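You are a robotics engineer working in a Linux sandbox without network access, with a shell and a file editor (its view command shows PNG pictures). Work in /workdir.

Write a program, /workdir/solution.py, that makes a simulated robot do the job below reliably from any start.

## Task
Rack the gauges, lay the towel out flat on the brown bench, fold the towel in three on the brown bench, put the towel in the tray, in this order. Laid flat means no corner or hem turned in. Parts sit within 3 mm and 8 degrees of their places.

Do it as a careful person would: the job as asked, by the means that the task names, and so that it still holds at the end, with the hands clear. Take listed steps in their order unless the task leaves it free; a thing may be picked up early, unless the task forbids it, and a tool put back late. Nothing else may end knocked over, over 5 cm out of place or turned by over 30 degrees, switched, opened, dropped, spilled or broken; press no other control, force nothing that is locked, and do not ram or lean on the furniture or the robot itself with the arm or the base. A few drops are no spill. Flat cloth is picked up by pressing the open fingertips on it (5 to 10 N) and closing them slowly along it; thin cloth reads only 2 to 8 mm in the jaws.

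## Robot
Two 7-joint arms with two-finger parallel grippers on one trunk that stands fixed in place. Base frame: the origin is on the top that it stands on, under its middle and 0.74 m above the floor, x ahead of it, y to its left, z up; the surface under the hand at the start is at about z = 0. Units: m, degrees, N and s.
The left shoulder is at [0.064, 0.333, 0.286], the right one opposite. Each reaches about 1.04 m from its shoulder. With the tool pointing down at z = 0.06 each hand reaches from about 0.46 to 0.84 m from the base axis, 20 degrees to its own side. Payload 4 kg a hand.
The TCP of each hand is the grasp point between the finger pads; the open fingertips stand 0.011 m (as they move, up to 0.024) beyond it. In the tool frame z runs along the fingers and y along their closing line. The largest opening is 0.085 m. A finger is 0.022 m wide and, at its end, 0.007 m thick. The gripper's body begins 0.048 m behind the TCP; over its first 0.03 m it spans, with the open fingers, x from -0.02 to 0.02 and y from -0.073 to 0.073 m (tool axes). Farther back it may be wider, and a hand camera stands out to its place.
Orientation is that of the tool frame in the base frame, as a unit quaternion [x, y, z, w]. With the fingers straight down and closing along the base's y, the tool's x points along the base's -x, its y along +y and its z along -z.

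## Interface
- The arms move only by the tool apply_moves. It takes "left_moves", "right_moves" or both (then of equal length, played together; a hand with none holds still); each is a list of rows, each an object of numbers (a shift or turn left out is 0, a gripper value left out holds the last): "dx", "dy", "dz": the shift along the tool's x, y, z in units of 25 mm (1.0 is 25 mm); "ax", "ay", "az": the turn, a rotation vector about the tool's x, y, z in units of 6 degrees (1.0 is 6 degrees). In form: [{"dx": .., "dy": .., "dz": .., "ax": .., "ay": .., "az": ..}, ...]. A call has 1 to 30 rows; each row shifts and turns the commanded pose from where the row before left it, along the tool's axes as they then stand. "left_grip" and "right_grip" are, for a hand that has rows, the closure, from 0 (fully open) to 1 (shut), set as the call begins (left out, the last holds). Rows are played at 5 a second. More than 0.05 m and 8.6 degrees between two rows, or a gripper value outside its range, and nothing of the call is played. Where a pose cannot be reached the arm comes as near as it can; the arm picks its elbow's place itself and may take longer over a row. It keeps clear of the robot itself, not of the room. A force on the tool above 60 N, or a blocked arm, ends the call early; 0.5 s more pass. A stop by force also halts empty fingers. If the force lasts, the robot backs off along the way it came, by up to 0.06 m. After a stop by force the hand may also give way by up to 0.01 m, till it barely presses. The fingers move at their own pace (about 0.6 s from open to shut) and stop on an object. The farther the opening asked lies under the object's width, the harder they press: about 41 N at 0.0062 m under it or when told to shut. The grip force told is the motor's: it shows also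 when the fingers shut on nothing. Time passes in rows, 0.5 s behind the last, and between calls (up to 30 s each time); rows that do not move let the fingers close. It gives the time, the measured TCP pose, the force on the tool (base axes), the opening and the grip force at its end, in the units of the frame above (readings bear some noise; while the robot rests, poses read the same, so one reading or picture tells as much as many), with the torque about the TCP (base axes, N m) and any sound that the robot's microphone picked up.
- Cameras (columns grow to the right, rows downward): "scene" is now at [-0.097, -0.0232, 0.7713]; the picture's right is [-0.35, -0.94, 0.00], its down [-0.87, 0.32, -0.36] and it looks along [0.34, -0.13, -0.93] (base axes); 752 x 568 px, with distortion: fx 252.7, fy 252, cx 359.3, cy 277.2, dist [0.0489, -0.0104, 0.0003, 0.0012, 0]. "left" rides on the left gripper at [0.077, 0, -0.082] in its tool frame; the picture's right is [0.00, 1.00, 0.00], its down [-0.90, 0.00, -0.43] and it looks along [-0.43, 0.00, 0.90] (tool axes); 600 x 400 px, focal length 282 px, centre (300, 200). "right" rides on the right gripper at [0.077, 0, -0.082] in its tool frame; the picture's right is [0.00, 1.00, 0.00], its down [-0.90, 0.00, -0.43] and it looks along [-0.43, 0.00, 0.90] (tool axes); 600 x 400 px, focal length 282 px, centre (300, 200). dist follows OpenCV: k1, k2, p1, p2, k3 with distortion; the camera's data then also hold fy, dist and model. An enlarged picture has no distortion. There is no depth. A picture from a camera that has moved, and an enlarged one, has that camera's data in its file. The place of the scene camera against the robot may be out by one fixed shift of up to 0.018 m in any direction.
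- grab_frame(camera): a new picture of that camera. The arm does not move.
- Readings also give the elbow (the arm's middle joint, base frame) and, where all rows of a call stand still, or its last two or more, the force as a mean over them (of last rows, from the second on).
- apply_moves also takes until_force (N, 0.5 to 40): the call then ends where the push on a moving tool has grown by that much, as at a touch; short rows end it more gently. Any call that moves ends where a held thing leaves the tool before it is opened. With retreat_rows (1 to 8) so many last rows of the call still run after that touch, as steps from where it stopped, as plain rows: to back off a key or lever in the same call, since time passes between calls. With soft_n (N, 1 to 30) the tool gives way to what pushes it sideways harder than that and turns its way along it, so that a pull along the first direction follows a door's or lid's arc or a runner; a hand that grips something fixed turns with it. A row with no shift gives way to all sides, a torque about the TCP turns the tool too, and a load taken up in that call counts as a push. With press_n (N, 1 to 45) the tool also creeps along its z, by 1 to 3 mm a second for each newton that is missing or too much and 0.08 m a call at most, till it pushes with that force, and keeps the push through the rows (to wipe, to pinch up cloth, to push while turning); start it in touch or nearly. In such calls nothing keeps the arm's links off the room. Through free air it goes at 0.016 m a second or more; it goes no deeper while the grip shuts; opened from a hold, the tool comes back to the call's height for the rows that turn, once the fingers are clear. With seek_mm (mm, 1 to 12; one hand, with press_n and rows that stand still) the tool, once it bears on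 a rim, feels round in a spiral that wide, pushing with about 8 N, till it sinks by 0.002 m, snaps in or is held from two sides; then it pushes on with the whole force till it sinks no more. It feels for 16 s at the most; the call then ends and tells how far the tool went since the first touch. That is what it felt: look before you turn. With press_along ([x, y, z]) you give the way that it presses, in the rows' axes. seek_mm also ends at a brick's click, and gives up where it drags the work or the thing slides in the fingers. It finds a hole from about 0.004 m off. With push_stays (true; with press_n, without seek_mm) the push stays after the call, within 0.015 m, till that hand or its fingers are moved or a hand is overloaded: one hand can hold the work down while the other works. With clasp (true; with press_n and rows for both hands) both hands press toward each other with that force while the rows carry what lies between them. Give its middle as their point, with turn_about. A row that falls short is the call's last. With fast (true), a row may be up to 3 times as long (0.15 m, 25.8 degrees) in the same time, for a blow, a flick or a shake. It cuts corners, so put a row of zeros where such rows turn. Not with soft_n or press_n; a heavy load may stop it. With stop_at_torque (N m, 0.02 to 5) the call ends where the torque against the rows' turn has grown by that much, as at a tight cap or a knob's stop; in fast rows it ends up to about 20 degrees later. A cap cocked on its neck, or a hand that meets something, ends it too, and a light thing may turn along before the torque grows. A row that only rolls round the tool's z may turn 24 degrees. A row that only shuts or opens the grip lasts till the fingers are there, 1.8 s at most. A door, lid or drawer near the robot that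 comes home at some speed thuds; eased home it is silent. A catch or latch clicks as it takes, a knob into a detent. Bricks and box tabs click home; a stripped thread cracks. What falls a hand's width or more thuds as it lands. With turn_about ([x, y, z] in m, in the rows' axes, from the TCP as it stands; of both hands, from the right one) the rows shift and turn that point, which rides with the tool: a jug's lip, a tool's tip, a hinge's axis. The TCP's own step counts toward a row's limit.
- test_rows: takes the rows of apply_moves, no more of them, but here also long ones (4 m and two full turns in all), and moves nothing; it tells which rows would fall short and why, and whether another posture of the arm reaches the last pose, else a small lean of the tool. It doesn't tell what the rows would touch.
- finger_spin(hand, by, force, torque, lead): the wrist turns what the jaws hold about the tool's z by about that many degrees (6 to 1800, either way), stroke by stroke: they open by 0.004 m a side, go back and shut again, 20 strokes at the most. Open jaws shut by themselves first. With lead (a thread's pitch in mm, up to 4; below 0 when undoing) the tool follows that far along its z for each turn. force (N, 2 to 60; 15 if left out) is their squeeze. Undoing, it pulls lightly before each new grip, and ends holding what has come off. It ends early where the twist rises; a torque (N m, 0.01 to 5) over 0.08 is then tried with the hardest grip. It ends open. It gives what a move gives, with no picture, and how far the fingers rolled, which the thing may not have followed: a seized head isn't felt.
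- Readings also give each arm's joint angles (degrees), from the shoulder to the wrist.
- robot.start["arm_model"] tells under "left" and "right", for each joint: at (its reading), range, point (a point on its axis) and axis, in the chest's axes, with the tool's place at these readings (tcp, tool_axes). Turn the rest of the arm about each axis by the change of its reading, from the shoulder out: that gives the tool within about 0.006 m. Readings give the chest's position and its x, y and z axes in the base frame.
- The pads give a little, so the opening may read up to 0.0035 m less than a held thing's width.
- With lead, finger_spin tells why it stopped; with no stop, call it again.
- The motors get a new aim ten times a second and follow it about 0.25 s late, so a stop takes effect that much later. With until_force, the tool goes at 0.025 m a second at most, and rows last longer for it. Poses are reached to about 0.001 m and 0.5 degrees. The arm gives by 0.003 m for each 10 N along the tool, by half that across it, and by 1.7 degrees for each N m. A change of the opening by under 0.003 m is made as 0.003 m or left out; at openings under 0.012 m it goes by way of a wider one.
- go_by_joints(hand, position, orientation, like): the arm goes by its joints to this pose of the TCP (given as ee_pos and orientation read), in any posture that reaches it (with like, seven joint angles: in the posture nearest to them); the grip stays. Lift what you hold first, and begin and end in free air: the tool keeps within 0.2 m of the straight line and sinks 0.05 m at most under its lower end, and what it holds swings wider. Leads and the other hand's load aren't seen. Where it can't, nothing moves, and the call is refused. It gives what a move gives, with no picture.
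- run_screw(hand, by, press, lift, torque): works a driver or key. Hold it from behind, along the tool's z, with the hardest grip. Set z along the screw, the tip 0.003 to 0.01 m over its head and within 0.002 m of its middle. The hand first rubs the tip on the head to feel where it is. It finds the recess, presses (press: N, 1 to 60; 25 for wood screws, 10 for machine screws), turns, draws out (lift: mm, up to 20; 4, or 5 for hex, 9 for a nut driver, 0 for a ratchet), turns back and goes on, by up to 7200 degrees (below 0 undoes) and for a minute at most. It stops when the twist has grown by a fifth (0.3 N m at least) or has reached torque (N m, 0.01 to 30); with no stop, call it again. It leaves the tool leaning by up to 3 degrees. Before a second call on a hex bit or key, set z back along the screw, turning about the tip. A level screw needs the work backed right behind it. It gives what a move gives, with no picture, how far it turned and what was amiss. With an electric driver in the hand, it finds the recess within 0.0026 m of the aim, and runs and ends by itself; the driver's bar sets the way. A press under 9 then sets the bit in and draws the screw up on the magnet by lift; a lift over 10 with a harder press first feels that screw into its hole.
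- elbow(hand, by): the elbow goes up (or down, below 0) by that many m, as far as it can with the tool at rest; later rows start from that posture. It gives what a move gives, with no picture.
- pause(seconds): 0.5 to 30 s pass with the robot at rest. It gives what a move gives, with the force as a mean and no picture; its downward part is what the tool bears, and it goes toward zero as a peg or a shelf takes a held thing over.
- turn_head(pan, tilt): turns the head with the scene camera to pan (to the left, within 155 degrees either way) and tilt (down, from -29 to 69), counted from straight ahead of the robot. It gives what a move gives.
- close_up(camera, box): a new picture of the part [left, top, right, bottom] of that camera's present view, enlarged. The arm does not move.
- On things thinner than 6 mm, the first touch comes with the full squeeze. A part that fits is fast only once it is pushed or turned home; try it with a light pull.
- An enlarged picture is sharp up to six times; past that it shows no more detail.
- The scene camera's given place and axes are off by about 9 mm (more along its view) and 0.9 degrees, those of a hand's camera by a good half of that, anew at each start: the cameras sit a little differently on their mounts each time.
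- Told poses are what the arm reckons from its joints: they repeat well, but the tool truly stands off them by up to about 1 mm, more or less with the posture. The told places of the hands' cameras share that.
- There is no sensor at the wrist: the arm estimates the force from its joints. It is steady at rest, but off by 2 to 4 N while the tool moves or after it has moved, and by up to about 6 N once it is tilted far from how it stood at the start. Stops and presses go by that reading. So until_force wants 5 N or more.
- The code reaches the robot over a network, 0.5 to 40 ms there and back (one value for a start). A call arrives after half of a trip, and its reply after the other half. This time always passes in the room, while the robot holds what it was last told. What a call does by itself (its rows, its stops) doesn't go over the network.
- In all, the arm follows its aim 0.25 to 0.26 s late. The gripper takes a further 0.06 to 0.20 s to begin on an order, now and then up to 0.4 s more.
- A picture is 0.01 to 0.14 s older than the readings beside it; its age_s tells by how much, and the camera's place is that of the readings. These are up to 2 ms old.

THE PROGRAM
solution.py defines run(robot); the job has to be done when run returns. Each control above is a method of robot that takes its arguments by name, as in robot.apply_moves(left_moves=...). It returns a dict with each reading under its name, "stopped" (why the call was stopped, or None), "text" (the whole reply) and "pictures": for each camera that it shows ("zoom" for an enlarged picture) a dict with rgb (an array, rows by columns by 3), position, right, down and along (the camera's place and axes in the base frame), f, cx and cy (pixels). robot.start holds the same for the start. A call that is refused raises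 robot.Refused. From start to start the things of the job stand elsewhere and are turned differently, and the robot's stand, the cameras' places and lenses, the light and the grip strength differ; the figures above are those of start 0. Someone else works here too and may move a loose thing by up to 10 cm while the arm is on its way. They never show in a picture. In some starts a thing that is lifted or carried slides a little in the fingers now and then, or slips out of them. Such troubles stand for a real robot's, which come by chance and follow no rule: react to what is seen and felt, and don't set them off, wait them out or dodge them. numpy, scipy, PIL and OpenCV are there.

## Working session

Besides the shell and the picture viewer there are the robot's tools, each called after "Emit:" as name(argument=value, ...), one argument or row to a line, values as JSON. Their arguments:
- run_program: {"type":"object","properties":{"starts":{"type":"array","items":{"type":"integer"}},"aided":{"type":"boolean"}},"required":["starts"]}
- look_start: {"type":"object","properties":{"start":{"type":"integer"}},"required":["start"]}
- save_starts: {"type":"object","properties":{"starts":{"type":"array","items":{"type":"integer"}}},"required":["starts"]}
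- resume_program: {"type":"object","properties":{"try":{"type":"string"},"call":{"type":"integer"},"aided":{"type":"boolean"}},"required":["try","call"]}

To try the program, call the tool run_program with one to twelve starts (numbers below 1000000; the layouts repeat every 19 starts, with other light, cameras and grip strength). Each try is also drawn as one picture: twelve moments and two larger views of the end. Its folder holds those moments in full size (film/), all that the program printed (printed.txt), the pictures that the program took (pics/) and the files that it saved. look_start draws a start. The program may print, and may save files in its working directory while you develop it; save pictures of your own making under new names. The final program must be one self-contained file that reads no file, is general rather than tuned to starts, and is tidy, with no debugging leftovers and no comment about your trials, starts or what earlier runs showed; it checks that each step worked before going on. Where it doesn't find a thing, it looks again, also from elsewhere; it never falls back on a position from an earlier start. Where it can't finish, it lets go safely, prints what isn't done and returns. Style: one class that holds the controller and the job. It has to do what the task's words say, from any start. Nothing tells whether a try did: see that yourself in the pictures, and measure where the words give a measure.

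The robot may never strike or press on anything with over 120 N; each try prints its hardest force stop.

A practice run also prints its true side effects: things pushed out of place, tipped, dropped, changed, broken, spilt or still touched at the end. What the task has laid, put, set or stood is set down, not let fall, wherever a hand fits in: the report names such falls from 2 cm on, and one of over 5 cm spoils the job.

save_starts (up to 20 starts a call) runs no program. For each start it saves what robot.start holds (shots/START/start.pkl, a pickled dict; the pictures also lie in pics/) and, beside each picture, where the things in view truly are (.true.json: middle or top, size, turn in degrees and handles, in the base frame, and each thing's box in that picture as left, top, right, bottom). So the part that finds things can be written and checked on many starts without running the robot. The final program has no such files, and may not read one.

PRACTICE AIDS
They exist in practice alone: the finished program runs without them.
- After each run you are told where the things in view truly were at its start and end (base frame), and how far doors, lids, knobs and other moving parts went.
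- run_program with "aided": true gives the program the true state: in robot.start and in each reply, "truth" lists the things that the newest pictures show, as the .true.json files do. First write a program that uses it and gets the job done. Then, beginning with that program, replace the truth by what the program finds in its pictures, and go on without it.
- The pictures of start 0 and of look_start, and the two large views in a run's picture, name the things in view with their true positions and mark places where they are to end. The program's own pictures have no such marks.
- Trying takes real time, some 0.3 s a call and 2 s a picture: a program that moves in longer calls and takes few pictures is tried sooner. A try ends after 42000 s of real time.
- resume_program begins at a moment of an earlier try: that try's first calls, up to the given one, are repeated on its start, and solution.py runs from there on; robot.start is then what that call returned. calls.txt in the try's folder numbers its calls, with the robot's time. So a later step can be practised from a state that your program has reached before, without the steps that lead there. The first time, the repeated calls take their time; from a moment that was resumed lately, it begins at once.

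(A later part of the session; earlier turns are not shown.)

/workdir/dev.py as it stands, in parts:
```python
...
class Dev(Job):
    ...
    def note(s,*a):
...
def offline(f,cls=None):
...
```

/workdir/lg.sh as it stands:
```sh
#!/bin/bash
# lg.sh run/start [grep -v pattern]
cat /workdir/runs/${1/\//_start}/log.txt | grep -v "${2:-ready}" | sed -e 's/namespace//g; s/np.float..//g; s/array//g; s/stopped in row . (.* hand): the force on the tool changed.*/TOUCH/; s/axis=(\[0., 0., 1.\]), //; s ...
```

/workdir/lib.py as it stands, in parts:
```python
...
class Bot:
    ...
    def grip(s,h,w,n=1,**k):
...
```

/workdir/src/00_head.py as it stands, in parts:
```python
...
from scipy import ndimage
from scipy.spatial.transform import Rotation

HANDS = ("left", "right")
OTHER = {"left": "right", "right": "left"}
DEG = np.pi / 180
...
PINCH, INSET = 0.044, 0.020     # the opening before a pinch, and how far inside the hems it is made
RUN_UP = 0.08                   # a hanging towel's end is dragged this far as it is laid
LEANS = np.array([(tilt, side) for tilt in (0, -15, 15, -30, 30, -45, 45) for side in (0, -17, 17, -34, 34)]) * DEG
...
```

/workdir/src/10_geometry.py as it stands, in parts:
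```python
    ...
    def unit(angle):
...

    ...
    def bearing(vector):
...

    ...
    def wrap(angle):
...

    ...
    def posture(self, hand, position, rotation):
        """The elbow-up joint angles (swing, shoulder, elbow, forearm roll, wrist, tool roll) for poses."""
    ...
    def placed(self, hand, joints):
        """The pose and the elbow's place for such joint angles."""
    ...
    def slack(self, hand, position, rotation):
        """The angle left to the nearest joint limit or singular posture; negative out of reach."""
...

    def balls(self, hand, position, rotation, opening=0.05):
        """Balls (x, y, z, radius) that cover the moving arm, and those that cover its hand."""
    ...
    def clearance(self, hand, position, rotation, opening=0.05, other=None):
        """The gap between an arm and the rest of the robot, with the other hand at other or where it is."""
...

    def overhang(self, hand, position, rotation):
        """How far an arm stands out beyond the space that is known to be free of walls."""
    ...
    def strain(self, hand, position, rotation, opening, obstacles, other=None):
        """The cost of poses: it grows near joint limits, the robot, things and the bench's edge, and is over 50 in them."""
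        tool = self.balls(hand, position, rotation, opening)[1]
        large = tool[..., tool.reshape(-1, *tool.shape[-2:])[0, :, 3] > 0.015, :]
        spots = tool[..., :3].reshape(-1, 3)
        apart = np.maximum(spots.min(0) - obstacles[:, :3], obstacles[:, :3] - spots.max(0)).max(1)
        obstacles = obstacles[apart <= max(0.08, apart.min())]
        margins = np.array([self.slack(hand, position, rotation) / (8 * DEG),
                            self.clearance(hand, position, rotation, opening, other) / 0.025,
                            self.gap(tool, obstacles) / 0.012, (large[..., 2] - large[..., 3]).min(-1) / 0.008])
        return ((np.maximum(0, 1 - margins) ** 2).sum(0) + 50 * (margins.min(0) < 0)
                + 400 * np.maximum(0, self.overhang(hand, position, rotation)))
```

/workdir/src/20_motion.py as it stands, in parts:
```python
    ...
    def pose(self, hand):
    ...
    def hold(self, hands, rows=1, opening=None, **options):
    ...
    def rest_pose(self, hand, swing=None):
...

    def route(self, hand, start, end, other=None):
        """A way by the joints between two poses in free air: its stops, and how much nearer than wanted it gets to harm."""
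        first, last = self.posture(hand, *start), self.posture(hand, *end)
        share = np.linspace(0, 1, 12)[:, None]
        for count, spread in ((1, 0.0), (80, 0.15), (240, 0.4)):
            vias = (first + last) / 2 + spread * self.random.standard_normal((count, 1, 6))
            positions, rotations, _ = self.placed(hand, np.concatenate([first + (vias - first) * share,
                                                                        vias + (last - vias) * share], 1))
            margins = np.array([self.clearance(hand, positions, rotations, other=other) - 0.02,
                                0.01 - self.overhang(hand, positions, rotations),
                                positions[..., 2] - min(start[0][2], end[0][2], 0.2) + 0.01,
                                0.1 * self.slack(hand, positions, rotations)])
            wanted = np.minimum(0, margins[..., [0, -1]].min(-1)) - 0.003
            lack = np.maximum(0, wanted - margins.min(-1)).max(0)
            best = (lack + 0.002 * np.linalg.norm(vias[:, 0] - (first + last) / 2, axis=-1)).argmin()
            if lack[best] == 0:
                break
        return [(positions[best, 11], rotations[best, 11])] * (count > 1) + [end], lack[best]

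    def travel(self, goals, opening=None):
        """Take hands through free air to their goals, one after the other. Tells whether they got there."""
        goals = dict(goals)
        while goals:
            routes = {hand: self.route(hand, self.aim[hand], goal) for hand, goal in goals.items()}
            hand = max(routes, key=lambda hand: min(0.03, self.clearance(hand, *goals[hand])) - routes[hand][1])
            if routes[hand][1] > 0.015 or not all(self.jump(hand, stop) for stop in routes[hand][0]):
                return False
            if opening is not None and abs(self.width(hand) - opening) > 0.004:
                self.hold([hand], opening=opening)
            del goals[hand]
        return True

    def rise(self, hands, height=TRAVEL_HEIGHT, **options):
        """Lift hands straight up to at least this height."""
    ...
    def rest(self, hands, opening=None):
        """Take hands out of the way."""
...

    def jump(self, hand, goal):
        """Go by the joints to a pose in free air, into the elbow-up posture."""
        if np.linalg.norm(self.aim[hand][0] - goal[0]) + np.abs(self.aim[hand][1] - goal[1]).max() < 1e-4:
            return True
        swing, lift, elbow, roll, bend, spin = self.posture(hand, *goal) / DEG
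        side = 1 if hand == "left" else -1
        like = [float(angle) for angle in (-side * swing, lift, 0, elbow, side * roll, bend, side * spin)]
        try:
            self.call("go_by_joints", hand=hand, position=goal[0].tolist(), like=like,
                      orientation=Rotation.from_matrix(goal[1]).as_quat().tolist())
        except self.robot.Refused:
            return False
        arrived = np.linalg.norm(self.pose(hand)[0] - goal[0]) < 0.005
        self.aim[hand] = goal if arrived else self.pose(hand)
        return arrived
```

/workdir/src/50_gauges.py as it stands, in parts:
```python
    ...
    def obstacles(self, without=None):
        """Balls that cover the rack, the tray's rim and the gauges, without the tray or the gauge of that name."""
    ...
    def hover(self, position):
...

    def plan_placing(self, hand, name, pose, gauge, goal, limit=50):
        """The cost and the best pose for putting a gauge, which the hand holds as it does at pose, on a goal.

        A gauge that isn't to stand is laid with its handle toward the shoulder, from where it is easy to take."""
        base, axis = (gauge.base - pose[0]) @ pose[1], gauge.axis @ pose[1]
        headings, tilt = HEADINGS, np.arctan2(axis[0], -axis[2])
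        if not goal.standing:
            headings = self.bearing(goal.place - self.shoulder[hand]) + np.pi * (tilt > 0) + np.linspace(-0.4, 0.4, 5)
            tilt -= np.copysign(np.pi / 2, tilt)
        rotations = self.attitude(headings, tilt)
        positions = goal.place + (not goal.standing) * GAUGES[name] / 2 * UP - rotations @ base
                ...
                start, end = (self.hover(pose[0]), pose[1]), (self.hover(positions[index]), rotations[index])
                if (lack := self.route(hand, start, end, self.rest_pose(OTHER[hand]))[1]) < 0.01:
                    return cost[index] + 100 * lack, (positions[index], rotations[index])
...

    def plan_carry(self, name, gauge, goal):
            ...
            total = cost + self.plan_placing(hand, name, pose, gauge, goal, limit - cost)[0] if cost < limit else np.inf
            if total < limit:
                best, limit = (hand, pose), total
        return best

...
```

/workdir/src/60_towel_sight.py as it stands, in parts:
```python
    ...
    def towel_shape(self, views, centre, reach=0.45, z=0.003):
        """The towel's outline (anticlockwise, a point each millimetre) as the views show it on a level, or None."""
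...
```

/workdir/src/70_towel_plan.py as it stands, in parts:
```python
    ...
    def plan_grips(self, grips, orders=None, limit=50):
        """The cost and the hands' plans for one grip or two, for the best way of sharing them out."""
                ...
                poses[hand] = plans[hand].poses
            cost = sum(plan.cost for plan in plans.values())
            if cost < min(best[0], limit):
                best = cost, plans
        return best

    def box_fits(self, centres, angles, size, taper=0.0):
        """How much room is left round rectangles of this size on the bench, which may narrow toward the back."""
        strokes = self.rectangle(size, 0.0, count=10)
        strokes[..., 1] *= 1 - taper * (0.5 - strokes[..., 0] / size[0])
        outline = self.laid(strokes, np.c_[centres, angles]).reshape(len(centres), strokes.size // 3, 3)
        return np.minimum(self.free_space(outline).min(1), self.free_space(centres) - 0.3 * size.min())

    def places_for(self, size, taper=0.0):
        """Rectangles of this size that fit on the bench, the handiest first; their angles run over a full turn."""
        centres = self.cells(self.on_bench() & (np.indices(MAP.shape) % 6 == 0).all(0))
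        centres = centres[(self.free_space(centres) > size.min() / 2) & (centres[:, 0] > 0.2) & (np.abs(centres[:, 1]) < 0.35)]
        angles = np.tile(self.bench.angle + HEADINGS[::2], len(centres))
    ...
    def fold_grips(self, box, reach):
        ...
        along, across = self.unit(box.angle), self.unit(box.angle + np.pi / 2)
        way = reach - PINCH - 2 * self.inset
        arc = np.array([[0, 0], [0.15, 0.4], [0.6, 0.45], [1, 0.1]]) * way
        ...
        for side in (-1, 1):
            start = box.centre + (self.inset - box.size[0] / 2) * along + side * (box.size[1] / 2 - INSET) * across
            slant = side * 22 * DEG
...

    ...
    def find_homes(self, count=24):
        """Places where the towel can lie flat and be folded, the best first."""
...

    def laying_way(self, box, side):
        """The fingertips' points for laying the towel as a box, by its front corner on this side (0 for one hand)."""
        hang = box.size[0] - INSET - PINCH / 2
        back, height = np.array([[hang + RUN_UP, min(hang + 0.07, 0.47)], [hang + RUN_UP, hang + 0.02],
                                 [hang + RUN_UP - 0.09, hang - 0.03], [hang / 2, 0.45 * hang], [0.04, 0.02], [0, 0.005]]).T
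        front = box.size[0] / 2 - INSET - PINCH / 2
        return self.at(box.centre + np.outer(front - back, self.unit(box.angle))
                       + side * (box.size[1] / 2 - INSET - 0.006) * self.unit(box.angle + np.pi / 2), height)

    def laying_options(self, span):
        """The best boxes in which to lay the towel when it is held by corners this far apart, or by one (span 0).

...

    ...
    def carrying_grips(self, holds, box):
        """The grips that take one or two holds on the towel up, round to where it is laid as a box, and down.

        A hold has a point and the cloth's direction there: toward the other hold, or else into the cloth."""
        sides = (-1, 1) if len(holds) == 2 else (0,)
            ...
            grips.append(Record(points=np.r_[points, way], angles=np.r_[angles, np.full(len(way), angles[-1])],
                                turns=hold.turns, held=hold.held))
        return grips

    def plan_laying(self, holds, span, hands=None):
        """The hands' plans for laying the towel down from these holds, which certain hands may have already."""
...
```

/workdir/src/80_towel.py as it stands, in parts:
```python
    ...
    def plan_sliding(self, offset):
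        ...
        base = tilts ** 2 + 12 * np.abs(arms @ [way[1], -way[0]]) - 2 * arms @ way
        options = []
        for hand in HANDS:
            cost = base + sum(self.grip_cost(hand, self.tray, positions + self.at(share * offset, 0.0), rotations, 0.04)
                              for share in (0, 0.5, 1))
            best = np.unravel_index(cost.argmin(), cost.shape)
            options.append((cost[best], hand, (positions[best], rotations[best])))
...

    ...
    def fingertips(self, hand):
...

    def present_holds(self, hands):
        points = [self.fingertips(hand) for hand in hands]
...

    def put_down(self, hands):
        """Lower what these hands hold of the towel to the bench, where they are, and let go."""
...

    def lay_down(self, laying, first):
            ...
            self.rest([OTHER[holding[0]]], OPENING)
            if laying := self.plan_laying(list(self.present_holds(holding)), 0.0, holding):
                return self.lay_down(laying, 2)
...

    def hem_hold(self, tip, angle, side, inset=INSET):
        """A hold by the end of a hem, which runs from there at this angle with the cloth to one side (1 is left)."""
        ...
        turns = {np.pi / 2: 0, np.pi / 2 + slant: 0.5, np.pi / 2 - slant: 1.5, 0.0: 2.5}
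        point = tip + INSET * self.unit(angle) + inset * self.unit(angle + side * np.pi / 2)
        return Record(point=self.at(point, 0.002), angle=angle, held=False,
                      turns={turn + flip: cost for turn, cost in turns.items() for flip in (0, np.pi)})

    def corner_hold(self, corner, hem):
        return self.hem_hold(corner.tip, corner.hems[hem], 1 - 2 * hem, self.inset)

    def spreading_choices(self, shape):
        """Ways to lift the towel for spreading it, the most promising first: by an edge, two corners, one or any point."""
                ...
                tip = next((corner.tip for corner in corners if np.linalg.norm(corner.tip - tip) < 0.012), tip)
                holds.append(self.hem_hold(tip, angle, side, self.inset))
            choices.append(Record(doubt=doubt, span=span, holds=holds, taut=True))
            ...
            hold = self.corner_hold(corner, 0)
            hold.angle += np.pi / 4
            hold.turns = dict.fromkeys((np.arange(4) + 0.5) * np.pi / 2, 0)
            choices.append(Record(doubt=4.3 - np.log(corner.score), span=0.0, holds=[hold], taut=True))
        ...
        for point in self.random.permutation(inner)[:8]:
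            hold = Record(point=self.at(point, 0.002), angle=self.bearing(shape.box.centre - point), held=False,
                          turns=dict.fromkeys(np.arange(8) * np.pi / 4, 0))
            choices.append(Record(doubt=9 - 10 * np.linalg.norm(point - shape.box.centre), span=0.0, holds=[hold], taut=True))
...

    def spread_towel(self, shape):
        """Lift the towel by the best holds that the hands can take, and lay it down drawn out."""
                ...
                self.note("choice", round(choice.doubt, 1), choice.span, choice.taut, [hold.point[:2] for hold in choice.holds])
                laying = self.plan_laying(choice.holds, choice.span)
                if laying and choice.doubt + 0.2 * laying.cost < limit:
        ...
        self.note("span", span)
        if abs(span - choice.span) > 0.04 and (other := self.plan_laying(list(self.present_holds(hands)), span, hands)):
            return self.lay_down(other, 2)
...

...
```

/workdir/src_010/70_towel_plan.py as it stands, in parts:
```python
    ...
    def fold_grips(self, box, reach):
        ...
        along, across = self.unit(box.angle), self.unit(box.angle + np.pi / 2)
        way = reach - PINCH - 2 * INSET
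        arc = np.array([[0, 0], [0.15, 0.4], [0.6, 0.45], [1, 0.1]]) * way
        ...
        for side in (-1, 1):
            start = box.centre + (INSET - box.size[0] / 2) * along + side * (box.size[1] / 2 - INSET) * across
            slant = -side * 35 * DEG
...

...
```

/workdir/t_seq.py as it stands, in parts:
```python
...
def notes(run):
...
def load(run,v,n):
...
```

```bash
cd /workdir && W=210 ./lg.sh 011/67 "TRUE\|ready" | sed -n '8,17p' | cut -c1-200; cat > t_route.py <<'EOF'
from dev import *
for v in (16,17,18,55):
    j,d=offline('runs/011_start67/v%03d.pkl'%v)
    print(v,{h:(j.aim[h][0],j.posture(h,*j.aim[h])/DEG) for h in HANDS},j.rest_swing)
    for h in HANDS:
        print('  ',h,[round(j.route(h,j.aim[h],j.rest_pose(h))[1],3) for _ in range(4)], j.clearance(h,*j.aim[h]),j.overhang(h,*j.aim[h]))
print(j.room,j.bench)
EOF
python3 t_route.py
```

```text
[59s c24 v12] floor [0.707 0.706] []
[59s c24 v12] floor [-0.706 0.707] [[0.08, 4874.0], [0.05, 2687.0], [0.05, 3527.0]]
[59s c24 v12] plan red (place=([-0.009, -0.272, 0.006 ]), standing=True, final=True)
[59s c24 v12] take red right [ 29.142 45.137 119.057 23.078 56.229 9.181] -42.0
[68s c28 v14] seen (base=([ 0.185 , -0.145, 0. ]), score=(0.538))
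[73s c31 v14] gripped 0.013 [-0.2 0.4 -0.2] 36.3
[82s c35 v15] held [-0.003 0.000 0.001] [[-0.002 -0.001]] 0.02 0.55 1
[82s c35 v15] hole [-0.002 -0.000] 0.53
[85s c37 v15] down [-0.000 -0.000 0.000] [ 0.3 -2.9 2. ] TOUCH
[87s c40 v16] racked? red [-0.004 0.003 0. ] 0.21
16 {'left': (array([0.4097, 0.3305, 0.25  ]), array([  0.    ,   9.4563, 107.2452,   0.    ,  63.2984,  -0.    ])), 'right': (array([-0.0121, -0.2737,  0.14  ]), array([142.4437,  26.1012, 132.8814,  -0.0978,  62.991 ,  -0.1037]))} {'left': 0.0, 'right': 0.0}
   left [np.float64(0.0), np.float64(0.0), np.float64(0.0), np.float64(0.0)] 0.09344109627161715 -0.03614734444927586
   right [np.float64(0.018), np.float64(0.018), np.float64(0.016), np.float64(0.016)] 0.024671494512853352 -0.11766740658431413
17 {'left': (array([ 0.2911, -0.3118,  0.14  ]), array([ -61.101 ,   50.2803,   64.5095,  -25.1655,   54.9857, -108.3518])), 'right': (array([-0.0121, -0.2737,  0.14  ]), array([142.4437,  26.1012, 132.8814,  -0.0978,  62.991 ,  -0.1037]))} {'left': 0.0, 'right': 0.0}
   left [np.float64(0.0), np.float64(0.0), np.float64(0.0), np.float64(0.0)] 0.09344109627161715 -0.07984279460813137
   right [np.float64(0.068), np.float64(0.075), np.float64(0.063), np.float64(0.065)] 0.024671494512853352 -0.11766740658431413
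18 {'left': (array([ 0.2911, -0.3118,  0.14  ]), array([ -61.101 ,   50.2803,   64.5095,  -25.1655,   54.9857, -108.3518])), 'right': (array([-0.0121, -0.2737,  0.14  ]), array([142.4437,  26.1012, 132.8814,  -0.0978,  62.991 ,  -0.1037]))} {'left': 0.0, 'right': 0.0}
   left [np.float64(0.0), np.float64(0.0), np.float64(0.0), np.float64(0.0)] 0.09344109627161715 -0.07984279460813137
   right [np.float64(0.068), np.float64(0.075), np.float64(0.063), np.float64(0.065)] 0.024671494512853352 -0.11766740658431413
55 {'left': (array([0.4097, 0.3305, 0.25  ]), array([  0.    ,   9.4563, 107.2452,   0.    ,  63.2984,  -0.    ])), 'right': (array([-0.1721,  0.0774,  0.14  ]), array([  87.1399,   53.5687,   92.4816,   55.313 ,   81.613 , -149.3293]))} {'left': 0.0, 'right': 0.0}
   left [np.float64(0.0), np.float64(0.0), np.float64(0.0), np.float64(0.0)] 0.09344109627161715 -0.03621044088718311
   right [np.float64(0.0), np.float64(0.0), np.float64(0.0), np.float64(0.0)] 0.0320686733441394 -0.05063736282940708
namespace(centre=array([0.334 , 0.0518]), angle=0.7929299158553287, size=array([1.3435, 0.942 ])) namespace(centre=array([0.2628, 0.1219]), size=array([1.3635, 0.7418]), angle=0.7929299158553287)
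```

```bash
cd /workdir && cat > t_chk.py <<'EOF'
from t_seq import *
from scipy.spatial.transform import Slerp
def dense(j,plans,n=6):
    out={}
    for h,p in plans.items():
        k=np.arange(len(p.poses[0])); s=np.linspace(0,k[-1],n*k[-1]+1)
        out[h]=(np.array([np.interp(s,k,c) for c in p.poses[0].T]).T,Slerp(k,Rotation.from_matrix(p.poses[1]))(s).as_matrix())
    for h in out:
        o=out.get(OTHER[h],j.rest_pose(OTHER[h]))
        c=j.clearance(h,*out[h],0.02,o); sl=j.slack(h,*out[h])/DEG
        print('   ',h,'clear keys',(c[::n]*1000).round(),'min',(c.min()*1000).round(),c.argmin()/n,'slack',sl.min().round(),sl.argmin()/n)
        print('      tilt',(np.arccos(-plans[h].poses[1][:,2,2])/DEG).round())
for run,v,n,k in (('011/59',52,2,0),('011/69',51,2,0),('011/61',69,1,0),('011/57',44,2,0),('011/64',43,1,0),('011/65',48,1,0)):
    N={x[0]:x[1] for x in notes(run)}
    j,vs=load(run,v,N[v]); sh=j.towel_shape(vs,j.heap.mean(0)); j.log=lambda *a:None
    j.pinch=lambda plans,shape:(print(run,[(h,round(p.turn/DEG),round(p.cost,1)) for h,p in plans.items()]),dense(j,plans),False)[2]
    t=time.time(); j.spread_towel(sh); print(time.time()-t)
EOF
python3 t_chk.py; sed -n '/def free_space/,/^$/p' src/40_find.py src/30_camera.py; sed -n '/def survey/,$p' src/40_find.py
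```

```text
011/59 [('right', 270, np.float64(0.4)), ('left', 68, np.float64(6.1))]
    right clear keys [65. 77. 93. 93. 56. 54. 49. 93. 93. 93. 93.] min 49.0 6.0 slack 7.0 5.0
      tilt [15. 15. 17. 17. 17. 17. 17.  0.  0.  0.  0.]
    left clear keys [93. 93. 72. 28.  2. 14.  4. 68. 93. 93. 93.] min 2.0 4.0 slack 4.0 4.0
      tilt [30. 30. 34. 47. 47. 47. 45. 30. 15.  0.  0.]
10.998431205749512
011/69 [('right', 270, np.float64(0.4)), ('left', 68, np.float64(7.2))]
    right clear keys [93. 93. 93. 91. 43. 39. 34. 93. 93. 93. 93.] min 34.0 6.0 slack 11.0 7.0
      tilt [15. 15. 15. 15. 15. 15. 15.  0.  0.  0.  0.]
    left clear keys [93. 93. 82. 36.  1. 11.  3. 79. 93. 93. 93.] min 1.0 4.0 slack 1.0 4.0
      tilt [30. 30. 34. 44. 44. 47. 54. 34. 15.  0.  0.]
11.935717344284058
011/61 [('right', 270, np.float64(0.3)), ('left', 68, np.float64(5.7))]
    right clear keys [76. 88. 93. 81. 43. 66. 61. 93. 93. 93. 93.] min 43.0 4.0 slack 7.0 4.333333333333333
      tilt [ 0.  0.  0.  0.  0. 17. 17.  0.  0.  0.  0.]
    left clear keys [93. 93. 93. 43.  1. 18. 10. 75. 93. 93. 93.] min 1.0 4.0 slack 2.0 0.0
      tilt [15. 23. 34. 45. 47. 47. 47. 30. 15.  0.  0.]
9.928833246231079
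011/57 [('right', 270, np.float64(2.2)), ('left', 270, np.float64(1.6))]
    right clear keys [93. 93. 25. 59. 19. 19. 18. 45. 93. 93. 93.] min 16.0 5.833333333333333 slack 7.0 3.8333333333333335
      tilt [15. 15. 30. 45. 45. 45. 47. 34. 23. 17.  0.]
    left clear keys [93. 93. 25. 63. 50. 54. 18. 45. 93. 93. 93.] min 16.0 5.833333333333333 slack 6.0 6.0
      tilt [ 0.  0. 15. 34. 44. 44. 37. 23. 15.  0.  0.]
1.0598526000976562
011/64 [('right', 270, np.float64(2.2)), ('left', 270, np.float64(1.9))]
    right clear keys [93. 93. 28. 65. 18. 19. 44. 67. 93. 93. 93.] min 18.0 4.0 slack 6.0 4.0
      tilt [15. 15. 30. 45. 45. 45. 44. 30. 15.  0.  0.]
    left clear keys [93. 93. 28. 65. 51. 54. 73. 67. 93. 93. 93.] min 21.0 5.5 slack 3.0 6.0
      tilt [ 0.  0. 15. 34. 44. 44. 37. 23. 15.  0.  0.]
5.660335540771484
011/65 [('right', 0, np.float64(5.5)), ('left', 292, np.float64(2.0))]
    right clear keys [42. 51. 31. 55. 93. 93. 80. 32. 34. 31. 31.] min 24.0 1.6666666666666667 slack 9.0 4.0
      tilt [30. 23. 17. 17. 15. 15.  0.  0.  0. 15. 15.]
    left clear keys [42. 51. 31. 55. 93. 90. 80. 32. 30. 25. 25.] min 23.0 8.666666666666666 slack 4.0 7.666666666666667
      tilt [15. 15. 15. 17. 17. 17. 17.  0. 15. 30. 30.]
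5.710050344467163
    def free_space(self, points):
        """How far points lie from the bench's edge and from the rack, the tray and the robot's feet."""
        gaps = [self.outside(box, points) for box in (self.rack, self.tray) if box] + [-self.outside(self.bench, points)]
        return np.min(gaps + [np.linalg.norm(points[..., :2] - foot[:2], axis=-1) - foot[3] for foot in self.feet()], 0)

    def survey(self):
        """Find the rack, the tray and the loose gauges, looking from more places while something is missing."""
        views = []
        for swings, height in (((50, -50, 0), 0.42), ((75, 25, -25, -75), 0.36)):
            for hand in HANDS:
                self.rest([OTHER[hand]])
                views += [view for swing in swings for view in self.look_round(hand, swing, height)]
            self.require(views, "the arms can't get to where they see the bench")
            self.set_bench(self.fit_bench(views, self.bench, 0.02), views)
            self.rack = self.rack or self.find_level(views, "wood", RACK_SIZE, RACK_HEIGHT, self.rack_outline())
            self.tray = self.find_level(views, "blue", TRAY_SIZE, TRAY_HEIGHT, self.tray_outline()) or self.tray
            yellow = self.morph(self.mosaic(views, "yellow", 0.035) > 0.5, cv2.MORPH_OPEN, 2)
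            self.heap = self.cells(yellow & (np.indices(MAP.shape) % 5 == 0).all(0))
            if not self.rack:
                continue
            found = {name: self.find_gauge(views, name) for name in GAUGES if name not in self.racked()}
            self.gauges = {name: gauge for name, gauge in {**self.gauges, **found}.items() if gauge}
            if self.tray and all(gauge and gauge.score > 0.3 for gauge in found.values()):
                break
        self.require(self.rack, "the rack isn't in sight")
```

```bash
cd /workdir && rm -rf src_011 && cp -r src src_011 && python3 - <<'EOF'
import re
def sub(f,a,b,n=1):
    s=open(f).read(); assert s.count(a)>=1,(f,a); open(f,'w').write(s.replace(a,b) if n==0 else s.replace(a,b,n))
def between(f,a,b,new):
    s=open(f).read(); i=s.index(a); k=s.index(b,i) if b else len(s); open(f,'w').write(s[:i]+new+s[k:])
# geometry: stricter clearance
sub('src/10_geometry.py',"self.clearance(hand, position, rotation, opening, other) / 0.025,","self.clearance(hand, position, rotation, opening, other) / 0.018 - 0.6,")
# motion
between('src/20_motion.py','    def route(','    def travel(','''    def route(self, hand, start, end, other=None):
        """A way by the joints between two poses in free air: its stops, and how much nearer than wanted it gets to harm."""
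        first, last = self.posture(hand, *start), self.posture(hand, *end)
        way, share = np.array([first, last]), np.linspace(0, 1, 12)[:, None]
        for stops, spread in ((0, 0.0), (1, 0.15), (1, 0.4), (1, 0.2), (2, 0.3), (2, 0.15), (2, 0.08)):
            way = np.array([np.interp(np.linspace(0, 1, stops + 2), np.linspace(0, 1, len(way)), angles) for angles in way.T]).T
            trials = np.tile(way, (120 if stops else 1, 1, 1))
            trials[1:, 1:-1] += spread * self.random.standard_normal(trials[1:, 1:-1].shape)
            legs = np.diff(trials, axis=1)
            joints = trials[:, :-1, None] + legs[:, :, None] * (share if stops else np.linspace(0, 1, 24)[:, None])
            positions, rotations, _ = self.placed(hand, joints.reshape(len(trials), -1, 6))
            margins = np.array([0.6 * (self.clearance(hand, positions, rotations, other=other) - 0.02),
                                0.01 - self.overhang(hand, positions, rotations),
                                positions[..., 2] - min(start[0][2], end[0][2], 0.2) + 0.01,
                                0.1 * self.slack(hand, positions, rotations)])
            wanted = np.minimum(0, margins[..., [0, -1]].min(-1)) - 0.002
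            lack = np.maximum(0, wanted - margins.min(-1)).max(0)
            best = (lack + 0.001 * np.linalg.norm(legs, axis=-1).sum(1)).argmin()
            way = trials[best]
            if lack[best] == 0:
                break
        return [self.placed(hand, via)[:2] for via in way[1:-1]] + [end], lack[best]

''')
sub('src/20_motion.py','''    def jump(self''','''    def reach(self, goals, opening=None):
        """Take hands to their goals in free air, and a hand without one out of the way. Tells whether they got there."""
        self.rise(HANDS)
        goals = {**{hand: self.rest_pose(hand) for hand in HANDS}, **goals}
        return self.travel(goals, opening) or self.rest(HANDS) and self.travel(goals, opening)

    def jump(self''')
# gauges
sub('src/50_gauges.py','''        self.rest([OTHER[hand]])
        self.rise([hand])
        gauge = self.travel({hand: (self.hover(position), rotation)}, 0.038) and''','''        gauge = self.reach({hand: (self.hover(position), rotation)}, 0.038) and''')
sub('src/50_gauges.py','''            if total < limit:
                best, limit = (hand, pose), total''','''            if total < limit and self.accessible(hand, pose):
                best, limit = (hand, pose), total''')
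sub('src/50_gauges.py','''    def plan_placing(''','''    def accessible(self, hand, pose):
        """Whether a hand can get from its rest to above a pose."""
        return self.route(hand, self.rest_pose(hand), (self.hover(pose[0]), pose[1]), self.rest_pose(OTHER[hand]))[1] < 0.006

    def plan_placing(''')
sub('src/50_gauges.py',"self.rest_pose(OTHER[hand]))[1]) < 0.01:","self.rest_pose(OTHER[hand]))[1]) < 0.008:")
EOF
./build.sh; python3 t_route.py; cat t_plan.py | head -40; cat t_plan2.py | head -30; cat t_home.py | head -30
```

```text
16 {'left': (array([0.4097, 0.3305, 0.25  ]), array([  0.    ,   9.4563, 107.2452,   0.    ,  63.2984,  -0.    ])), 'right': (array([-0.0121, -0.2737,  0.14  ]), array([142.4437,  26.1012, 132.8814,  -0.0978,  62.991 ,  -0.1037]))} {'left': 0.0, 'right': 0.0}
   left [np.float64(0.0), np.float64(0.0), np.float64(0.0), np.float64(0.0)] 0.09344109627161715 -0.03614734444927586
   right [np.float64(0.0), np.float64(0.0), np.float64(0.0), np.float64(0.0)] 0.024671494512853352 -0.11766740658431413
17 {'left': (array([ 0.2911, -0.3118,  0.14  ]), array([ -61.101 ,   50.2803,   64.5095,  -25.1655,   54.9857, -108.3518])), 'right': (array([-0.0121, -0.2737,  0.14  ]), array([142.4437,  26.1012, 132.8814,  -0.0978,  62.991 ,  -0.1037]))} {'left': 0.0, 'right': 0.0}
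   left [np.float64(0.0), np.float64(0.0), np.float64(0.0), np.float64(0.0)] 0.09344109627161715 -0.07984279460813137
   right [np.float64(0.014), np.float64(0.015), np.float64(0.012), np.float64(0.015)] 0.024671494512853352 -0.11766740658431413
18 {'left': (array([ 0.2911, -0.3118,  0.14  ]), array([ -61.101 ,   50.2803,   64.5095,  -25.1655,   54.9857, -108.3518])), 'right': (array([-0.0121, -0.2737,  0.14  ]), array([142.4437,  26.1012, 132.8814,  -0.0978,  62.991 ,  -0.1037]))} {'left': 0.0, 'right': 0.0}
   left [np.float64(0.0), np.float64(0.0), np.float64(0.0), np.float64(0.0)] 0.09344109627161715 -0.07984279460813137
   right [np.float64(0.014), np.float64(0.015), np.float64(0.012), np.float64(0.015)] 0.024671494512853352 -0.11766740658431413
55 {'left': (array([0.4097, 0.3305, 0.25  ]), array([  0.    ,   9.4563, 107.2452,   0.    ,  63.2984,  -0.    ])), 'right': (array([-0.1721,  0.0774,  0.14  ]), array([  87.1399,   53.5687,   92.4816,   55.313 ,   81.613 , -149.3293]))} {'left': 0.0, 'right': 0.0}
   left [np.float64(0.0), np.float64(0.0), np.float64(0.0), np.float64(0.0)] 0.09344109627161715 -0.03621044088718311
   right [np.float64(0.0), np.float64(0.0), np.float64(0.0), np.float64(0.0)] 0.0320686733441394 -0.05063736282940708
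namespace(centre=array([0.334 , 0.0518]), angle=0.7929299158553287, size=array([1.3435, 0.942 ])) namespace(centre=array([0.2628, 0.1219]), size=array([1.3635, 0.7418]), angle=0.7929299158553287)
from dev import *
import glob,json
for s in (0,1,9,10,16):
    st=pickle.load(open(f'shots/{s}/start.pkl','rb')); j=Dev(Fake(st)); j.save=False
    T={}
    for f in glob.glob(f'shots/{s}/**/*.true.json',recursive=True):
        d=json.load(open(f))
        for t in (d if isinstance(d,list) else d.get('things') or list(d.values())[0]): T.setdefault(t['name'],t)
    b=T['brown bench']; j.set_bench(Record(centre=np.array(b['top'][:2]),size=np.array(b['size'])+.02,angle=b['yaw']*DEG))
    t=T.get('blue tray'); j.tray=t and Record(centre=np.array(t['centre'][:2]),size=np.array(t['size'][:2]),angle=t['yaw']*DEG)
    j.rack=pickle.load(open('v/rack%d.pkl'%(s if s in(10,16) else 0 if s in(0,6,7,9) else 3 if s in(3,15,17) else 1),'rb'))
    j.gauges={n:Record(base=j.at(T[n+' plug gauge']['centre'],0.),axis=UP) for n in GAUGES if n+' plug gauge' in T}
    j.aim={h:j.rest_pose(h) for h in HANDS}; o=[]; t0=time.time()
    for n in list(j.gauges):
        r=j.plan_carry(n,j.gauges[n],j.hole(n)); o.append('%s %s t%d'%(n[:3],r[0][0],round(np.arcsin(r[1][1][2,0])/DEG)) if r else n+' NONE'); j.gauges[n]=Record(base=j.hole(n),axis=UP)
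    print(s,' | '.join(o),round(time.time()-t0,1))
from dev import *
import glob
fs=sorted(glob.glob(f'runs/007_start10/v*.pkl')); j,d=offline(fs[-1]); T={}
for f in fs:
    for t in pickle.load(open(f,'rb'))['state']['truth']: T.setdefault(t['name'],t)
j.rack=pickle.load(open('v/rack10.pkl','rb')); j.heap=np.zeros((0,2))
j.gauges={n:Record(base=j.at(T[n+' plug gauge']['centre'],0.),axis=UP) for n in GAUGES}
print({n:g.base[:2] for n,g in j.gauges.items()},j.hole('red'),j.bench)
hd,tl=np.meshgrid(np.arange(0,360,7.5)*DEG,np.array([0,12,24,36,46,56,-12,-24,-30,-36,-42])*DEG); R=j.attitude(hd,tl)
for h in HANDS:
  for what,P in(('pick',j.gauges['red'].base),('place',j.hole('red'))):
    P=np.broadcast_to(P+0.053*UP,hd.shape+(3,)); c=j.grip_cost(h,'red',P,R,0.035); k=c.argmin(1); print(h,what,c.min(1).round(1),k*7.5)
    if what=='place':
        i=np.arange(len(k)); o=j.rest_pose(OTHER[h])
        print('   slack',(j.slack(h,P,R)[i,k]/DEG).round(),'clear',j.clearance(h,P,R,.035,o)[i,k].round(3),'over',j.overhang(h,P,R)[i,k].round(2))
from dev import *
import glob
def scene(s):
    fs=sorted(glob.glob(f'runs/009_start{s}/v*.pkl')); j,d=offline(fs[12])
    j.gauges={n:Record(base=j.hole(n),axis=UP) for n in GAUGES}
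    if s!=35: j.free_air.append(np.array([0.8,0.0]) if s!=29 else np.array([0.7,-0.3]))
    j.note=lambda *a:None; j.set_bench(j.bench)
    return j
if __name__=='__main__':
  for s in map(int,sys.argv[1:]):
    j=scene(s); t=time.time(); P=j.places_for(TOWEL_SIZE); t1=time.time(); H=j.find_homes()
    print(s,s%19,'tray',j.tray.centre,len(P),len(H),round(t1-t,1),round(time.time()-t1,1))
    for b in H[:4]: print('    ',b.centre,round(j.wrap(b.angle)/DEG),round(b.cost,1),round(b.room,3))
```

```bash
cd /workdir && cat > ed.py <<'EOF'
def sub(f,a,b,n=1):
    s=open(f).read(); assert s.count(a)>=1,(f,a); open(f,'w').write(s.replace(a,b) if n==0 else s.replace(a,b,n))
def between(f,a,b,new):
    s=open(f).read(); i=s.index(a); k=s.index(b,i) if b else len(s); open(f,'w').write(s[:i]+new+s[k:])
EOF
python3 - <<'EOF'
from ed import *
P='src/70_towel_plan.py'; T='src/80_towel.py'
sub(P,'''            cost = sum(plan.cost for plan in plans.values())
            if cost < min(best[0], limit):
                best = cost, plans
        return best
''','''            cost = sum(plan.cost for plan in plans.values())
            if cost < min(best[0], limit) and self.passable(plans):
                best = cost, plans
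        return best

    def passable(self, plans):
        """Whether the arms keep within their limits and clear of the robot between the keys of their plans too."""
        poses = {hand: self.rest_pose(hand) for hand in HANDS}
        for hand, plan in plans.items():
            keys = np.arange(len(plan.poses[0]))
            steps = np.linspace(0, keys[-1], 4 * keys[-1] + 1)[1:]
            poses[hand] = (np.array([np.interp(steps, keys, column) for column in plan.poses[0].T]).T,
                           Slerp(keys, Rotation.from_matrix(plan.poses[1]))(steps).as_matrix())
        return all(self.clearance(hand, *poses[hand], 0.02, poses[OTHER[hand]]).min() > 0.008
                   and self.slack(hand, *poses[hand]).min() > -DEG for hand in plans)
''')
sub('src/00_head.py','import Rotation','import Rotation, Slerp')
sub(P,"way = reach - PINCH - 2 * self.inset","way = reach - PINCH - 2 * INSET")
sub(P,"(self.inset - box.size[0] / 2)","(INSET - box.size[0] / 2)")
between(P,'    def laying_way','    def laying_options','''    def laying_way(self, box, side):
        """The fingertips' points for laying the towel as a box, by its front corner on this side (0 for one hand)."""
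        hang = box.size[0] - INSET - PINCH / 2
        start = hang + box.run_up
        back, height = np.array([[start, min(hang + 0.07, 0.47)], [start, hang + 0.02], [hang - 0.02, hang - 0.03],
                                 [hang / 2, 0.45 * hang], [0.04, 0.02], [0, 0.005]]).T
        front = box.size[0] / 2 - INSET - PINCH / 2
        return self.at(box.centre + np.outer(front - back, self.unit(box.angle))
                       + side * (box.size[1] / 2 - INSET - 0.006) * self.unit(box.angle + np.pi / 2), height)

''')
sub(P,'''            options = []
            for box in boxes:
                if box.cost > min([np.inf] + [option.cost + 4 for option in options]):
                    continue
''','''            boxes = [Record(**{**vars(box), "run_up": run_up, "cost": box.cost + extra})
                     for box in boxes for run_up, extra in RUN_UPS.items()]
            options = []
            for box in boxes:
                alike = [option.cost for option in options if abs(self.wrap(option.box.angle - box.angle)) < 0.7]
                if box.cost > min([30] + alike):
                    continue
''')
sub('src/00_head.py','RUN_UP = 0.08                   # a hanging towel\'s end is dragged this far as it is laid',
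 'RUN_UPS = {0.08: 0, 0.035: 2}   # how far a hanging towel\'s end may be dragged as it is laid, and the cost of that')
sub(P,'''        A hold has a point and the cloth's direction there: toward the other hold, or else into the cloth."""''',
'''        A hold has a point and the cloth's direction there: toward the other hold, or else into the cloth."""''')
sub(P,"turns=hold.turns, held=hold.held))","turns=hold.turns, held=hold.held, side=hold.side))")
between(P,'    def plan_laying',None,'''    def plan_laying(self, holds, span, hands=None, flip_cost=3):
        """The hands' plans for laying the towel down from these holds, which certain hands may have already.

        A hem that is laid with its other face up tends to stay turned in, and this costs extra."""
        candidates = []
        for option, order in product(self.laying_options(span), permutations(range(len(holds)))):
            if not (hands and len(hands) == 2 and option.hands != tuple(hands[index] for index in order)):
                grips = self.carrying_grips([holds[index] for index in order], option.box)
                extra = option.box.cost + flip_cost * sum(grip.side == side for grip, side in zip(grips, (-1, 1)))
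                swing = abs(grips[0].angles[-1] - grips[0].angles[0]) * bool(span)
                candidates.append((option.cost - option.box.cost + extra + swing, extra, option, grips))
        best, limit = None, 50
        for estimate, extra, option, grips in sorted(candidates, key=lambda candidate: candidate[0])[:10]:
            if estimate < limit - 2:
                cost, plans = self.plan_grips(grips, [hands if hands and len(hands) == 1 else option.hands])
                if cost + extra < limit:
                    best, limit = Record(plans=plans, box=option.box, cost=cost + extra), cost + extra
        self.note("laying", round(span, 3), best and (list(best.plans), best.box.centre, round(self.wrap(best.box.angle) / DEG), best.box.run_up, [plan.grip.side for plan in best.plans.values()]), round(limit, 1))
        return best
''')
# holds carry the side of the cloth
between(T,'    def present_holds','    def put_down','''    def present_holds(self, plans):
        points = [self.fingertips(hand) for hand in plans]
        for (hand, plan), point, other in zip(plans.items(), points, points[::-1]):
            closing = self.bearing(self.aim[hand][1][:, 1])
            angle = self.bearing(other - point) if len(plans) == 2 else closing
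            yield Record(point=point, angle=angle, turns={closing - angle: 0}, held=True, side=plan.grip.side * (len(plans) - 1))

''')
sub(T,"list(self.present_holds(holding))","list(self.present_holds({holding[0]: plans[holding[0]]}))")
sub(T,"list(self.present_holds(hands))","list(self.present_holds(laying.plans))")
sub(T,"def hem_hold(self, tip, angle, side, inset=INSET):","def hem_hold(self, tip, angle, side):")
sub(T,"point = tip + INSET * self.unit(angle) + inset * self.unit(angle + side * np.pi / 2)","point = tip + INSET * (self.unit(angle) + self.unit(angle + side * np.pi / 2))")
sub(T,"angle=angle, held=False,\n","angle=angle, held=False, side=side,\n")
sub(T,"1 - 2 * hem, self.inset)","1 - 2 * hem)")
sub(T,"angle, side, self.inset))","angle, side))")
sub(T,"            hold.angle += np.pi / 4\n","            hold.angle, hold.side = hold.angle + np.pi / 4, 0\n")
sub(T,"point), held=False,\n","point), held=False, side=0,\n")
sub(T,"laying = self.plan_laying(choice.holds, choice.span)","laying = self.plan_laying(choice.holds, choice.span, flip_cost=10 if choice.doubt < 2 else 3)")
EOF
./build.sh; cat > t_chk2.py <<'EOF'
from t_seq import *
cache={}
for a in sys.argv[1:]:
    run,*sel=a.split(':'); N=[x for x in notes(run) if not sel or str(x[0]) in sel[0].split(',')]
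    for v,n,tr in N:
        j,vs=load(run,v,n); sh=j.towel_shape(vs,j.heap.mean(0)); L=[]
        j.log=lambda *a:L.append(a); j.last_holds=np.full((1,2),np.inf)
        if run not in cache: cache[run]=(j.find_homes(),{})
        j.homes,j.layings=cache[run]
        j.pinch=lambda plans,shape:False
        t=time.time()
        try: j.spread_towel(sh)
        except RuntimeError as e: print(e)
        print(run,v,tr[0],'%.0fs'%(time.time()-t),L[-1][1:])
        for c,l in zip(L[0:8:2],L[1:8:2]):
            if c[0]=='choice': print('      ',c[1],round(c[2],2),c[3],l[2] and (l[2][0][0][0],l[2][1].round(2),*l[2][2:]),l[3])
EOF
python3 t_chk2.py 011/59:48,52 011/61:62,66,69 011/65:45,48,52 2>&1 | sed 's/np.float64//g; s/array//g'
```

```text
011/59 48 0.62 43s ((3.6), (0.521536192416212), False, [('right', 292), ('left', 112)])
       1.0 0.28 True ('l', ([0.31, 0.2 ]), 90, 0.035, [1, -1]) 22.3
       3.2 0.28 False ('l', ([0.31, 0.2 ]), 90, 0.035, [np.int64(1), np.int64(-1)]) 23.0
       3.3 0.28 False None 50
       3.4 0.44 False ('l', ([0.28, 0.17]), 180, 0.035, [np.int64(1), np.int64(1)]) 12.4
011/59 52 0.87 9s ((1.4), (0.44), True, [('left', 68), ('right', 270)])
       0.7 0.28 True ('l', ([0.31, 0.2 ]), 90, 0.035, [1, -1]) 30.8
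       1.4 0.44 True ('l', ([0.28, 0.17]), 180, 0.035, [1, -1]) 9.7
       1.6 0.44 True ('r', ([0.35, 0.2 ]), 0, 0.08, [1, -1]) 18.2
011/61 62 0.59 53s ((3.5), (0.521536192416212), False, [('right', 292), ('left', 112)])
       2.2 0.28 True ('l', ([0.33, 0.2 ]), 90, 0.035, [1, -1]) 21.6
       3.5 0.44 False ('l', ([0.28, 0.16]), -180, 0.035, [np.int64(1), np.int64(1)]) 11.2
       3.5 0.52 False ('r', ([0.37, 0.07]), 0, 0.08, [np.int64(1), np.int64(-1)]) 6.7
       3.5 0.28 False None 50
011/61 66 0.87 8s ((1.0), (0.44), True, [('left', 292), ('right', 270)])
       1.0 0.44 True ('l', ([0.28, 0.16]), -180, 0.035, [1, -1]) 9.3
       1.0 0.28 True None 50
       1.3 0.44 True ('r', ([0.35, 0.16]), 0, 0.035, [1, -1]) 20.2
011/61 69 0.88 9s ((1.2), (0.44), True, [('left', 90), ('right', 270)])
       1.0 0.28 True ('r', ([0.31, 0.16]), -90, 0.08, [1, -1]) 34.5
       1.0 0.44 True ('r', ([0.35, 0.16]), 0, 0.035, [1, -1]) 18.6
       1.2 0.44 True ('l', ([0.28, 0.16]), -180, 0.035, [1, -1]) 8.9
011/65 45 0.61 11s ((2.3), (0.44), True, [('right', 0), ('left', 68)])
       1.2 0.28 True ('l', ([0.31, 0.17]), 105, 0.035, [1, -1]) 25.9
       2.3 0.44 True ('r', ([0.33, 0.15]), 0, 0.035, [1, -1]) 13.1
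       3.8 0.44 True ('r', ([0.33, 0.15]), 0, 0.035, [1, -1]) 9.0
011/65 48 0.85 3s ((1.3), (0.44), True, [('right', 292), ('left', 68)])
       0.5 0.28 True ('r', ([0.33, 0.15]), -90, 0.035, [1, -1]) 17.3
       1.3 0.44 True ('r', ([0.33, 0.15]), 0, 0.035, [1, -1]) 9.7
       1.9 0.44 True ('l', ([0.29, 0.14]), 180, 0.035, [1, -1]) 15.7
011/65 52 0.88 3s ((1.0), (0.44), True, [('left', 292), ('right', 90)])
       1.0 0.28 True ('r', ([0.33, 0.15]), -90, 0.08, [1, -1]) 29.0
       1.0 0.44 True ('l', ([0.29, 0.14]), 180, 0.035, [1, -1]) 15.1
       2.9 0.44 True ('r', ([0.33, 0.15]), 0, 0.035, [1, -1]) 12.3
```

```bash
cd /workdir && cat > t_chk3.py <<'EOF'
from t_seq import *
def detail(j,plans):
    for h,p in plans.items():
        o=plans[OTHER[h]].poses if OTHER[h] in plans else j.rest_pose(OTHER[h])
        P,R=p.poses; tool=j.balls(h,P,R,0.02)[1]
        print('  ',h,'turn',round(p.turn/DEG),'cost %.1f'%p.cost,'from',P[0].round(2),'via',P[len(P)//2].round(2))
        for n,x in(('clear',1000*j.clearance(h,P,R,0.02,o)),('slack',j.slack(h,P,R)/DEG),('obst',1000*j.gap(tool,j.obstacles())),('over',1000*j.overhang(h,P,R)),('tilt',np.arccos(-R[:,2,2])/DEG)):
            print('      %5s'%n,' '.join('%4d'%y for y in x))
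if __name__=='__main__':
  run,v=sys.argv[1],int(sys.argv[2]); n={x[0]:x[1] for x in notes(run)}[v]
  j,vs=load(run,v,n); sh=j.towel_shape(vs,j.heap.mean(0)); j.log=lambda *a:None; j.last_holds=np.full((1,2),np.inf); j.layings={}
  j.homes=j.find_homes(); print([(h.centre.round(2),round(j.wrap(h.angle)/DEG),round(h.cost,1)) for h in j.homes[:10]])
  for c in j.spreading_choices(sh)[:int(sys.argv[3])]:
    print('options',[(o.box.centre.round(2),round(j.wrap(o.box.angle)/DEG),o.box.run_up,round(o.box.cost,1),round(o.cost,1),o.hands[0][0]) for o in j.laying_options(c.span)[:8]])
    l=j.plan_laying(c.holds,c.span,flip_cost=10); print(c.doubt,c.span,l and (l.box.centre,l.box.angle/DEG,l.box.cost,l.cost))
    if l: detail(j,l.plans)
EOF
python3 t_chk3.py 011/59 48 1 2>&1 | sed 's/np.float64//g; s/array//g';python3 t_chk3.py 011/65 48 1 2>&1 | sed 's/np.float64//g; s/array//g'
```

```text
[(([0.28, 0.17]), 90, (3.2)), (([0.25, 0.1 ]), 150, (10.0)), (([0.31, 0.16]), 90, (13.9)), (([0.31, 0.2 ]), 90, (18.1))]
options [(([0.3 , 0.16]), 75, 0.08, (14.1), (19.5), 'r'), (([0.31, 0.16]), -90, 0.08, (13.9), (19.9), 'r'), (([0.31, 0.16]), -90, 0.08, (14.2), (20.3), 'r'), (([0.3 , 0.16]), 75, 0.035, (16.1), (20.9), 'r'), (([0.3 , 0.16]), -105, 0.035, (16.1), (21.5), 'r'), (([0.31, 0.16]), -90, 0.035, (15.9), (21.6), 'r'), (([0.31, 0.16]), -90, 0.035, (16.2), (21.9), 'r'), (([0.31, 0.2 ]), 90, 0.08, (15.1), (22.9), 'r')]
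1.0090632225645475 0.28 (([0.314, 0.198]), (89.9058609008789), (17.0541446005331), (22.283710105286616))
   left turn 292 cost 1.8 from [0.46 0.32 0.03] via [ 0.42 -0.05  0.5 ]
      clear   38   36   56   65   40   32   32   32   32   38   32
      slack    5   17    6    9   16   17   18   13   18    8    2
       obst  164  218  470  505  451  449  405  377  331  138   98
       over   -9   -9  -17  -23  -30  -35  -35  -35  -23  -23  -23
       tilt   14   14   14   17   17   17   17   17    0    0    0
   right turn 68 cost 3.4 from [0.25 0.22 0.03] via [ 0.21 -0.06  0.49]
      clear   38   36   56   65   40   32   32   32   32   31   20
      slack   41   30   17    5    2    2    1    7   34   30   16
       obst  182  250  446  436  410  409  360  324  285   96   51
       over -195 -118 -195 -182 -178 -179 -178 -181 -214 -150 -181
       tilt    0   22   17   22   14   14   14   14    0   34   14
[(([0.33, 0.15]), 90, (4.2)), (([0.29, 0.14]), 90, (8.0))]
options [(([0.33, 0.15]), -90, 0.08, (4.2), (11.4), 'r'), (([0.33, 0.15]), -90, 0.035, (6.2), (12.9), 'r'), (([0.31, 0.17]), 105, 0.035, (18.9), (25.9), 'l'), (([0.36, 0.15]), 90, 0.08, (13.7), (34.2), 'r'), (([0.36, 0.15]), 90, 0.035, (15.7), (34.2), 'l')]
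0.4888578292226069 0.28 (([0.326, 0.15 ]), (269.80155181884766), (6.236618112069074), (17.26972542912435))
   right turn 292 cost 2.1 from [ 0.22 -0.01  0.03] via [0.21 0.39 0.5 ]
      clear   69   41   60   49   22   30   24   44   36   60   60
      slack   11   17    9   23    6    5   24   34   33   16    9
       obst   52  120  400  465  439  439  389  340  241   78   35
       over -181 -181 -185 -201 -192 -187 -187 -164 -188 -188 -188
       tilt    0    0   14   22   36   36   36   34    0    0    0
   left turn 0 cost 8.9 from [0.45 0.   0.03] via [0.43 0.41 0.5 ]
      clear   76   41   60   42   22   30   24   44   36   67   67
      slack   16   13   10    7    3    2    7    9   20   30   32
       obst  172  229  454  477  439  439  391  345  293  165  141
       over    7  -17  -18    1  -27  -31  -31   -6   -6   -6   -6
       tilt   14   22   17   29   22   22   34    0    0    0    0
```

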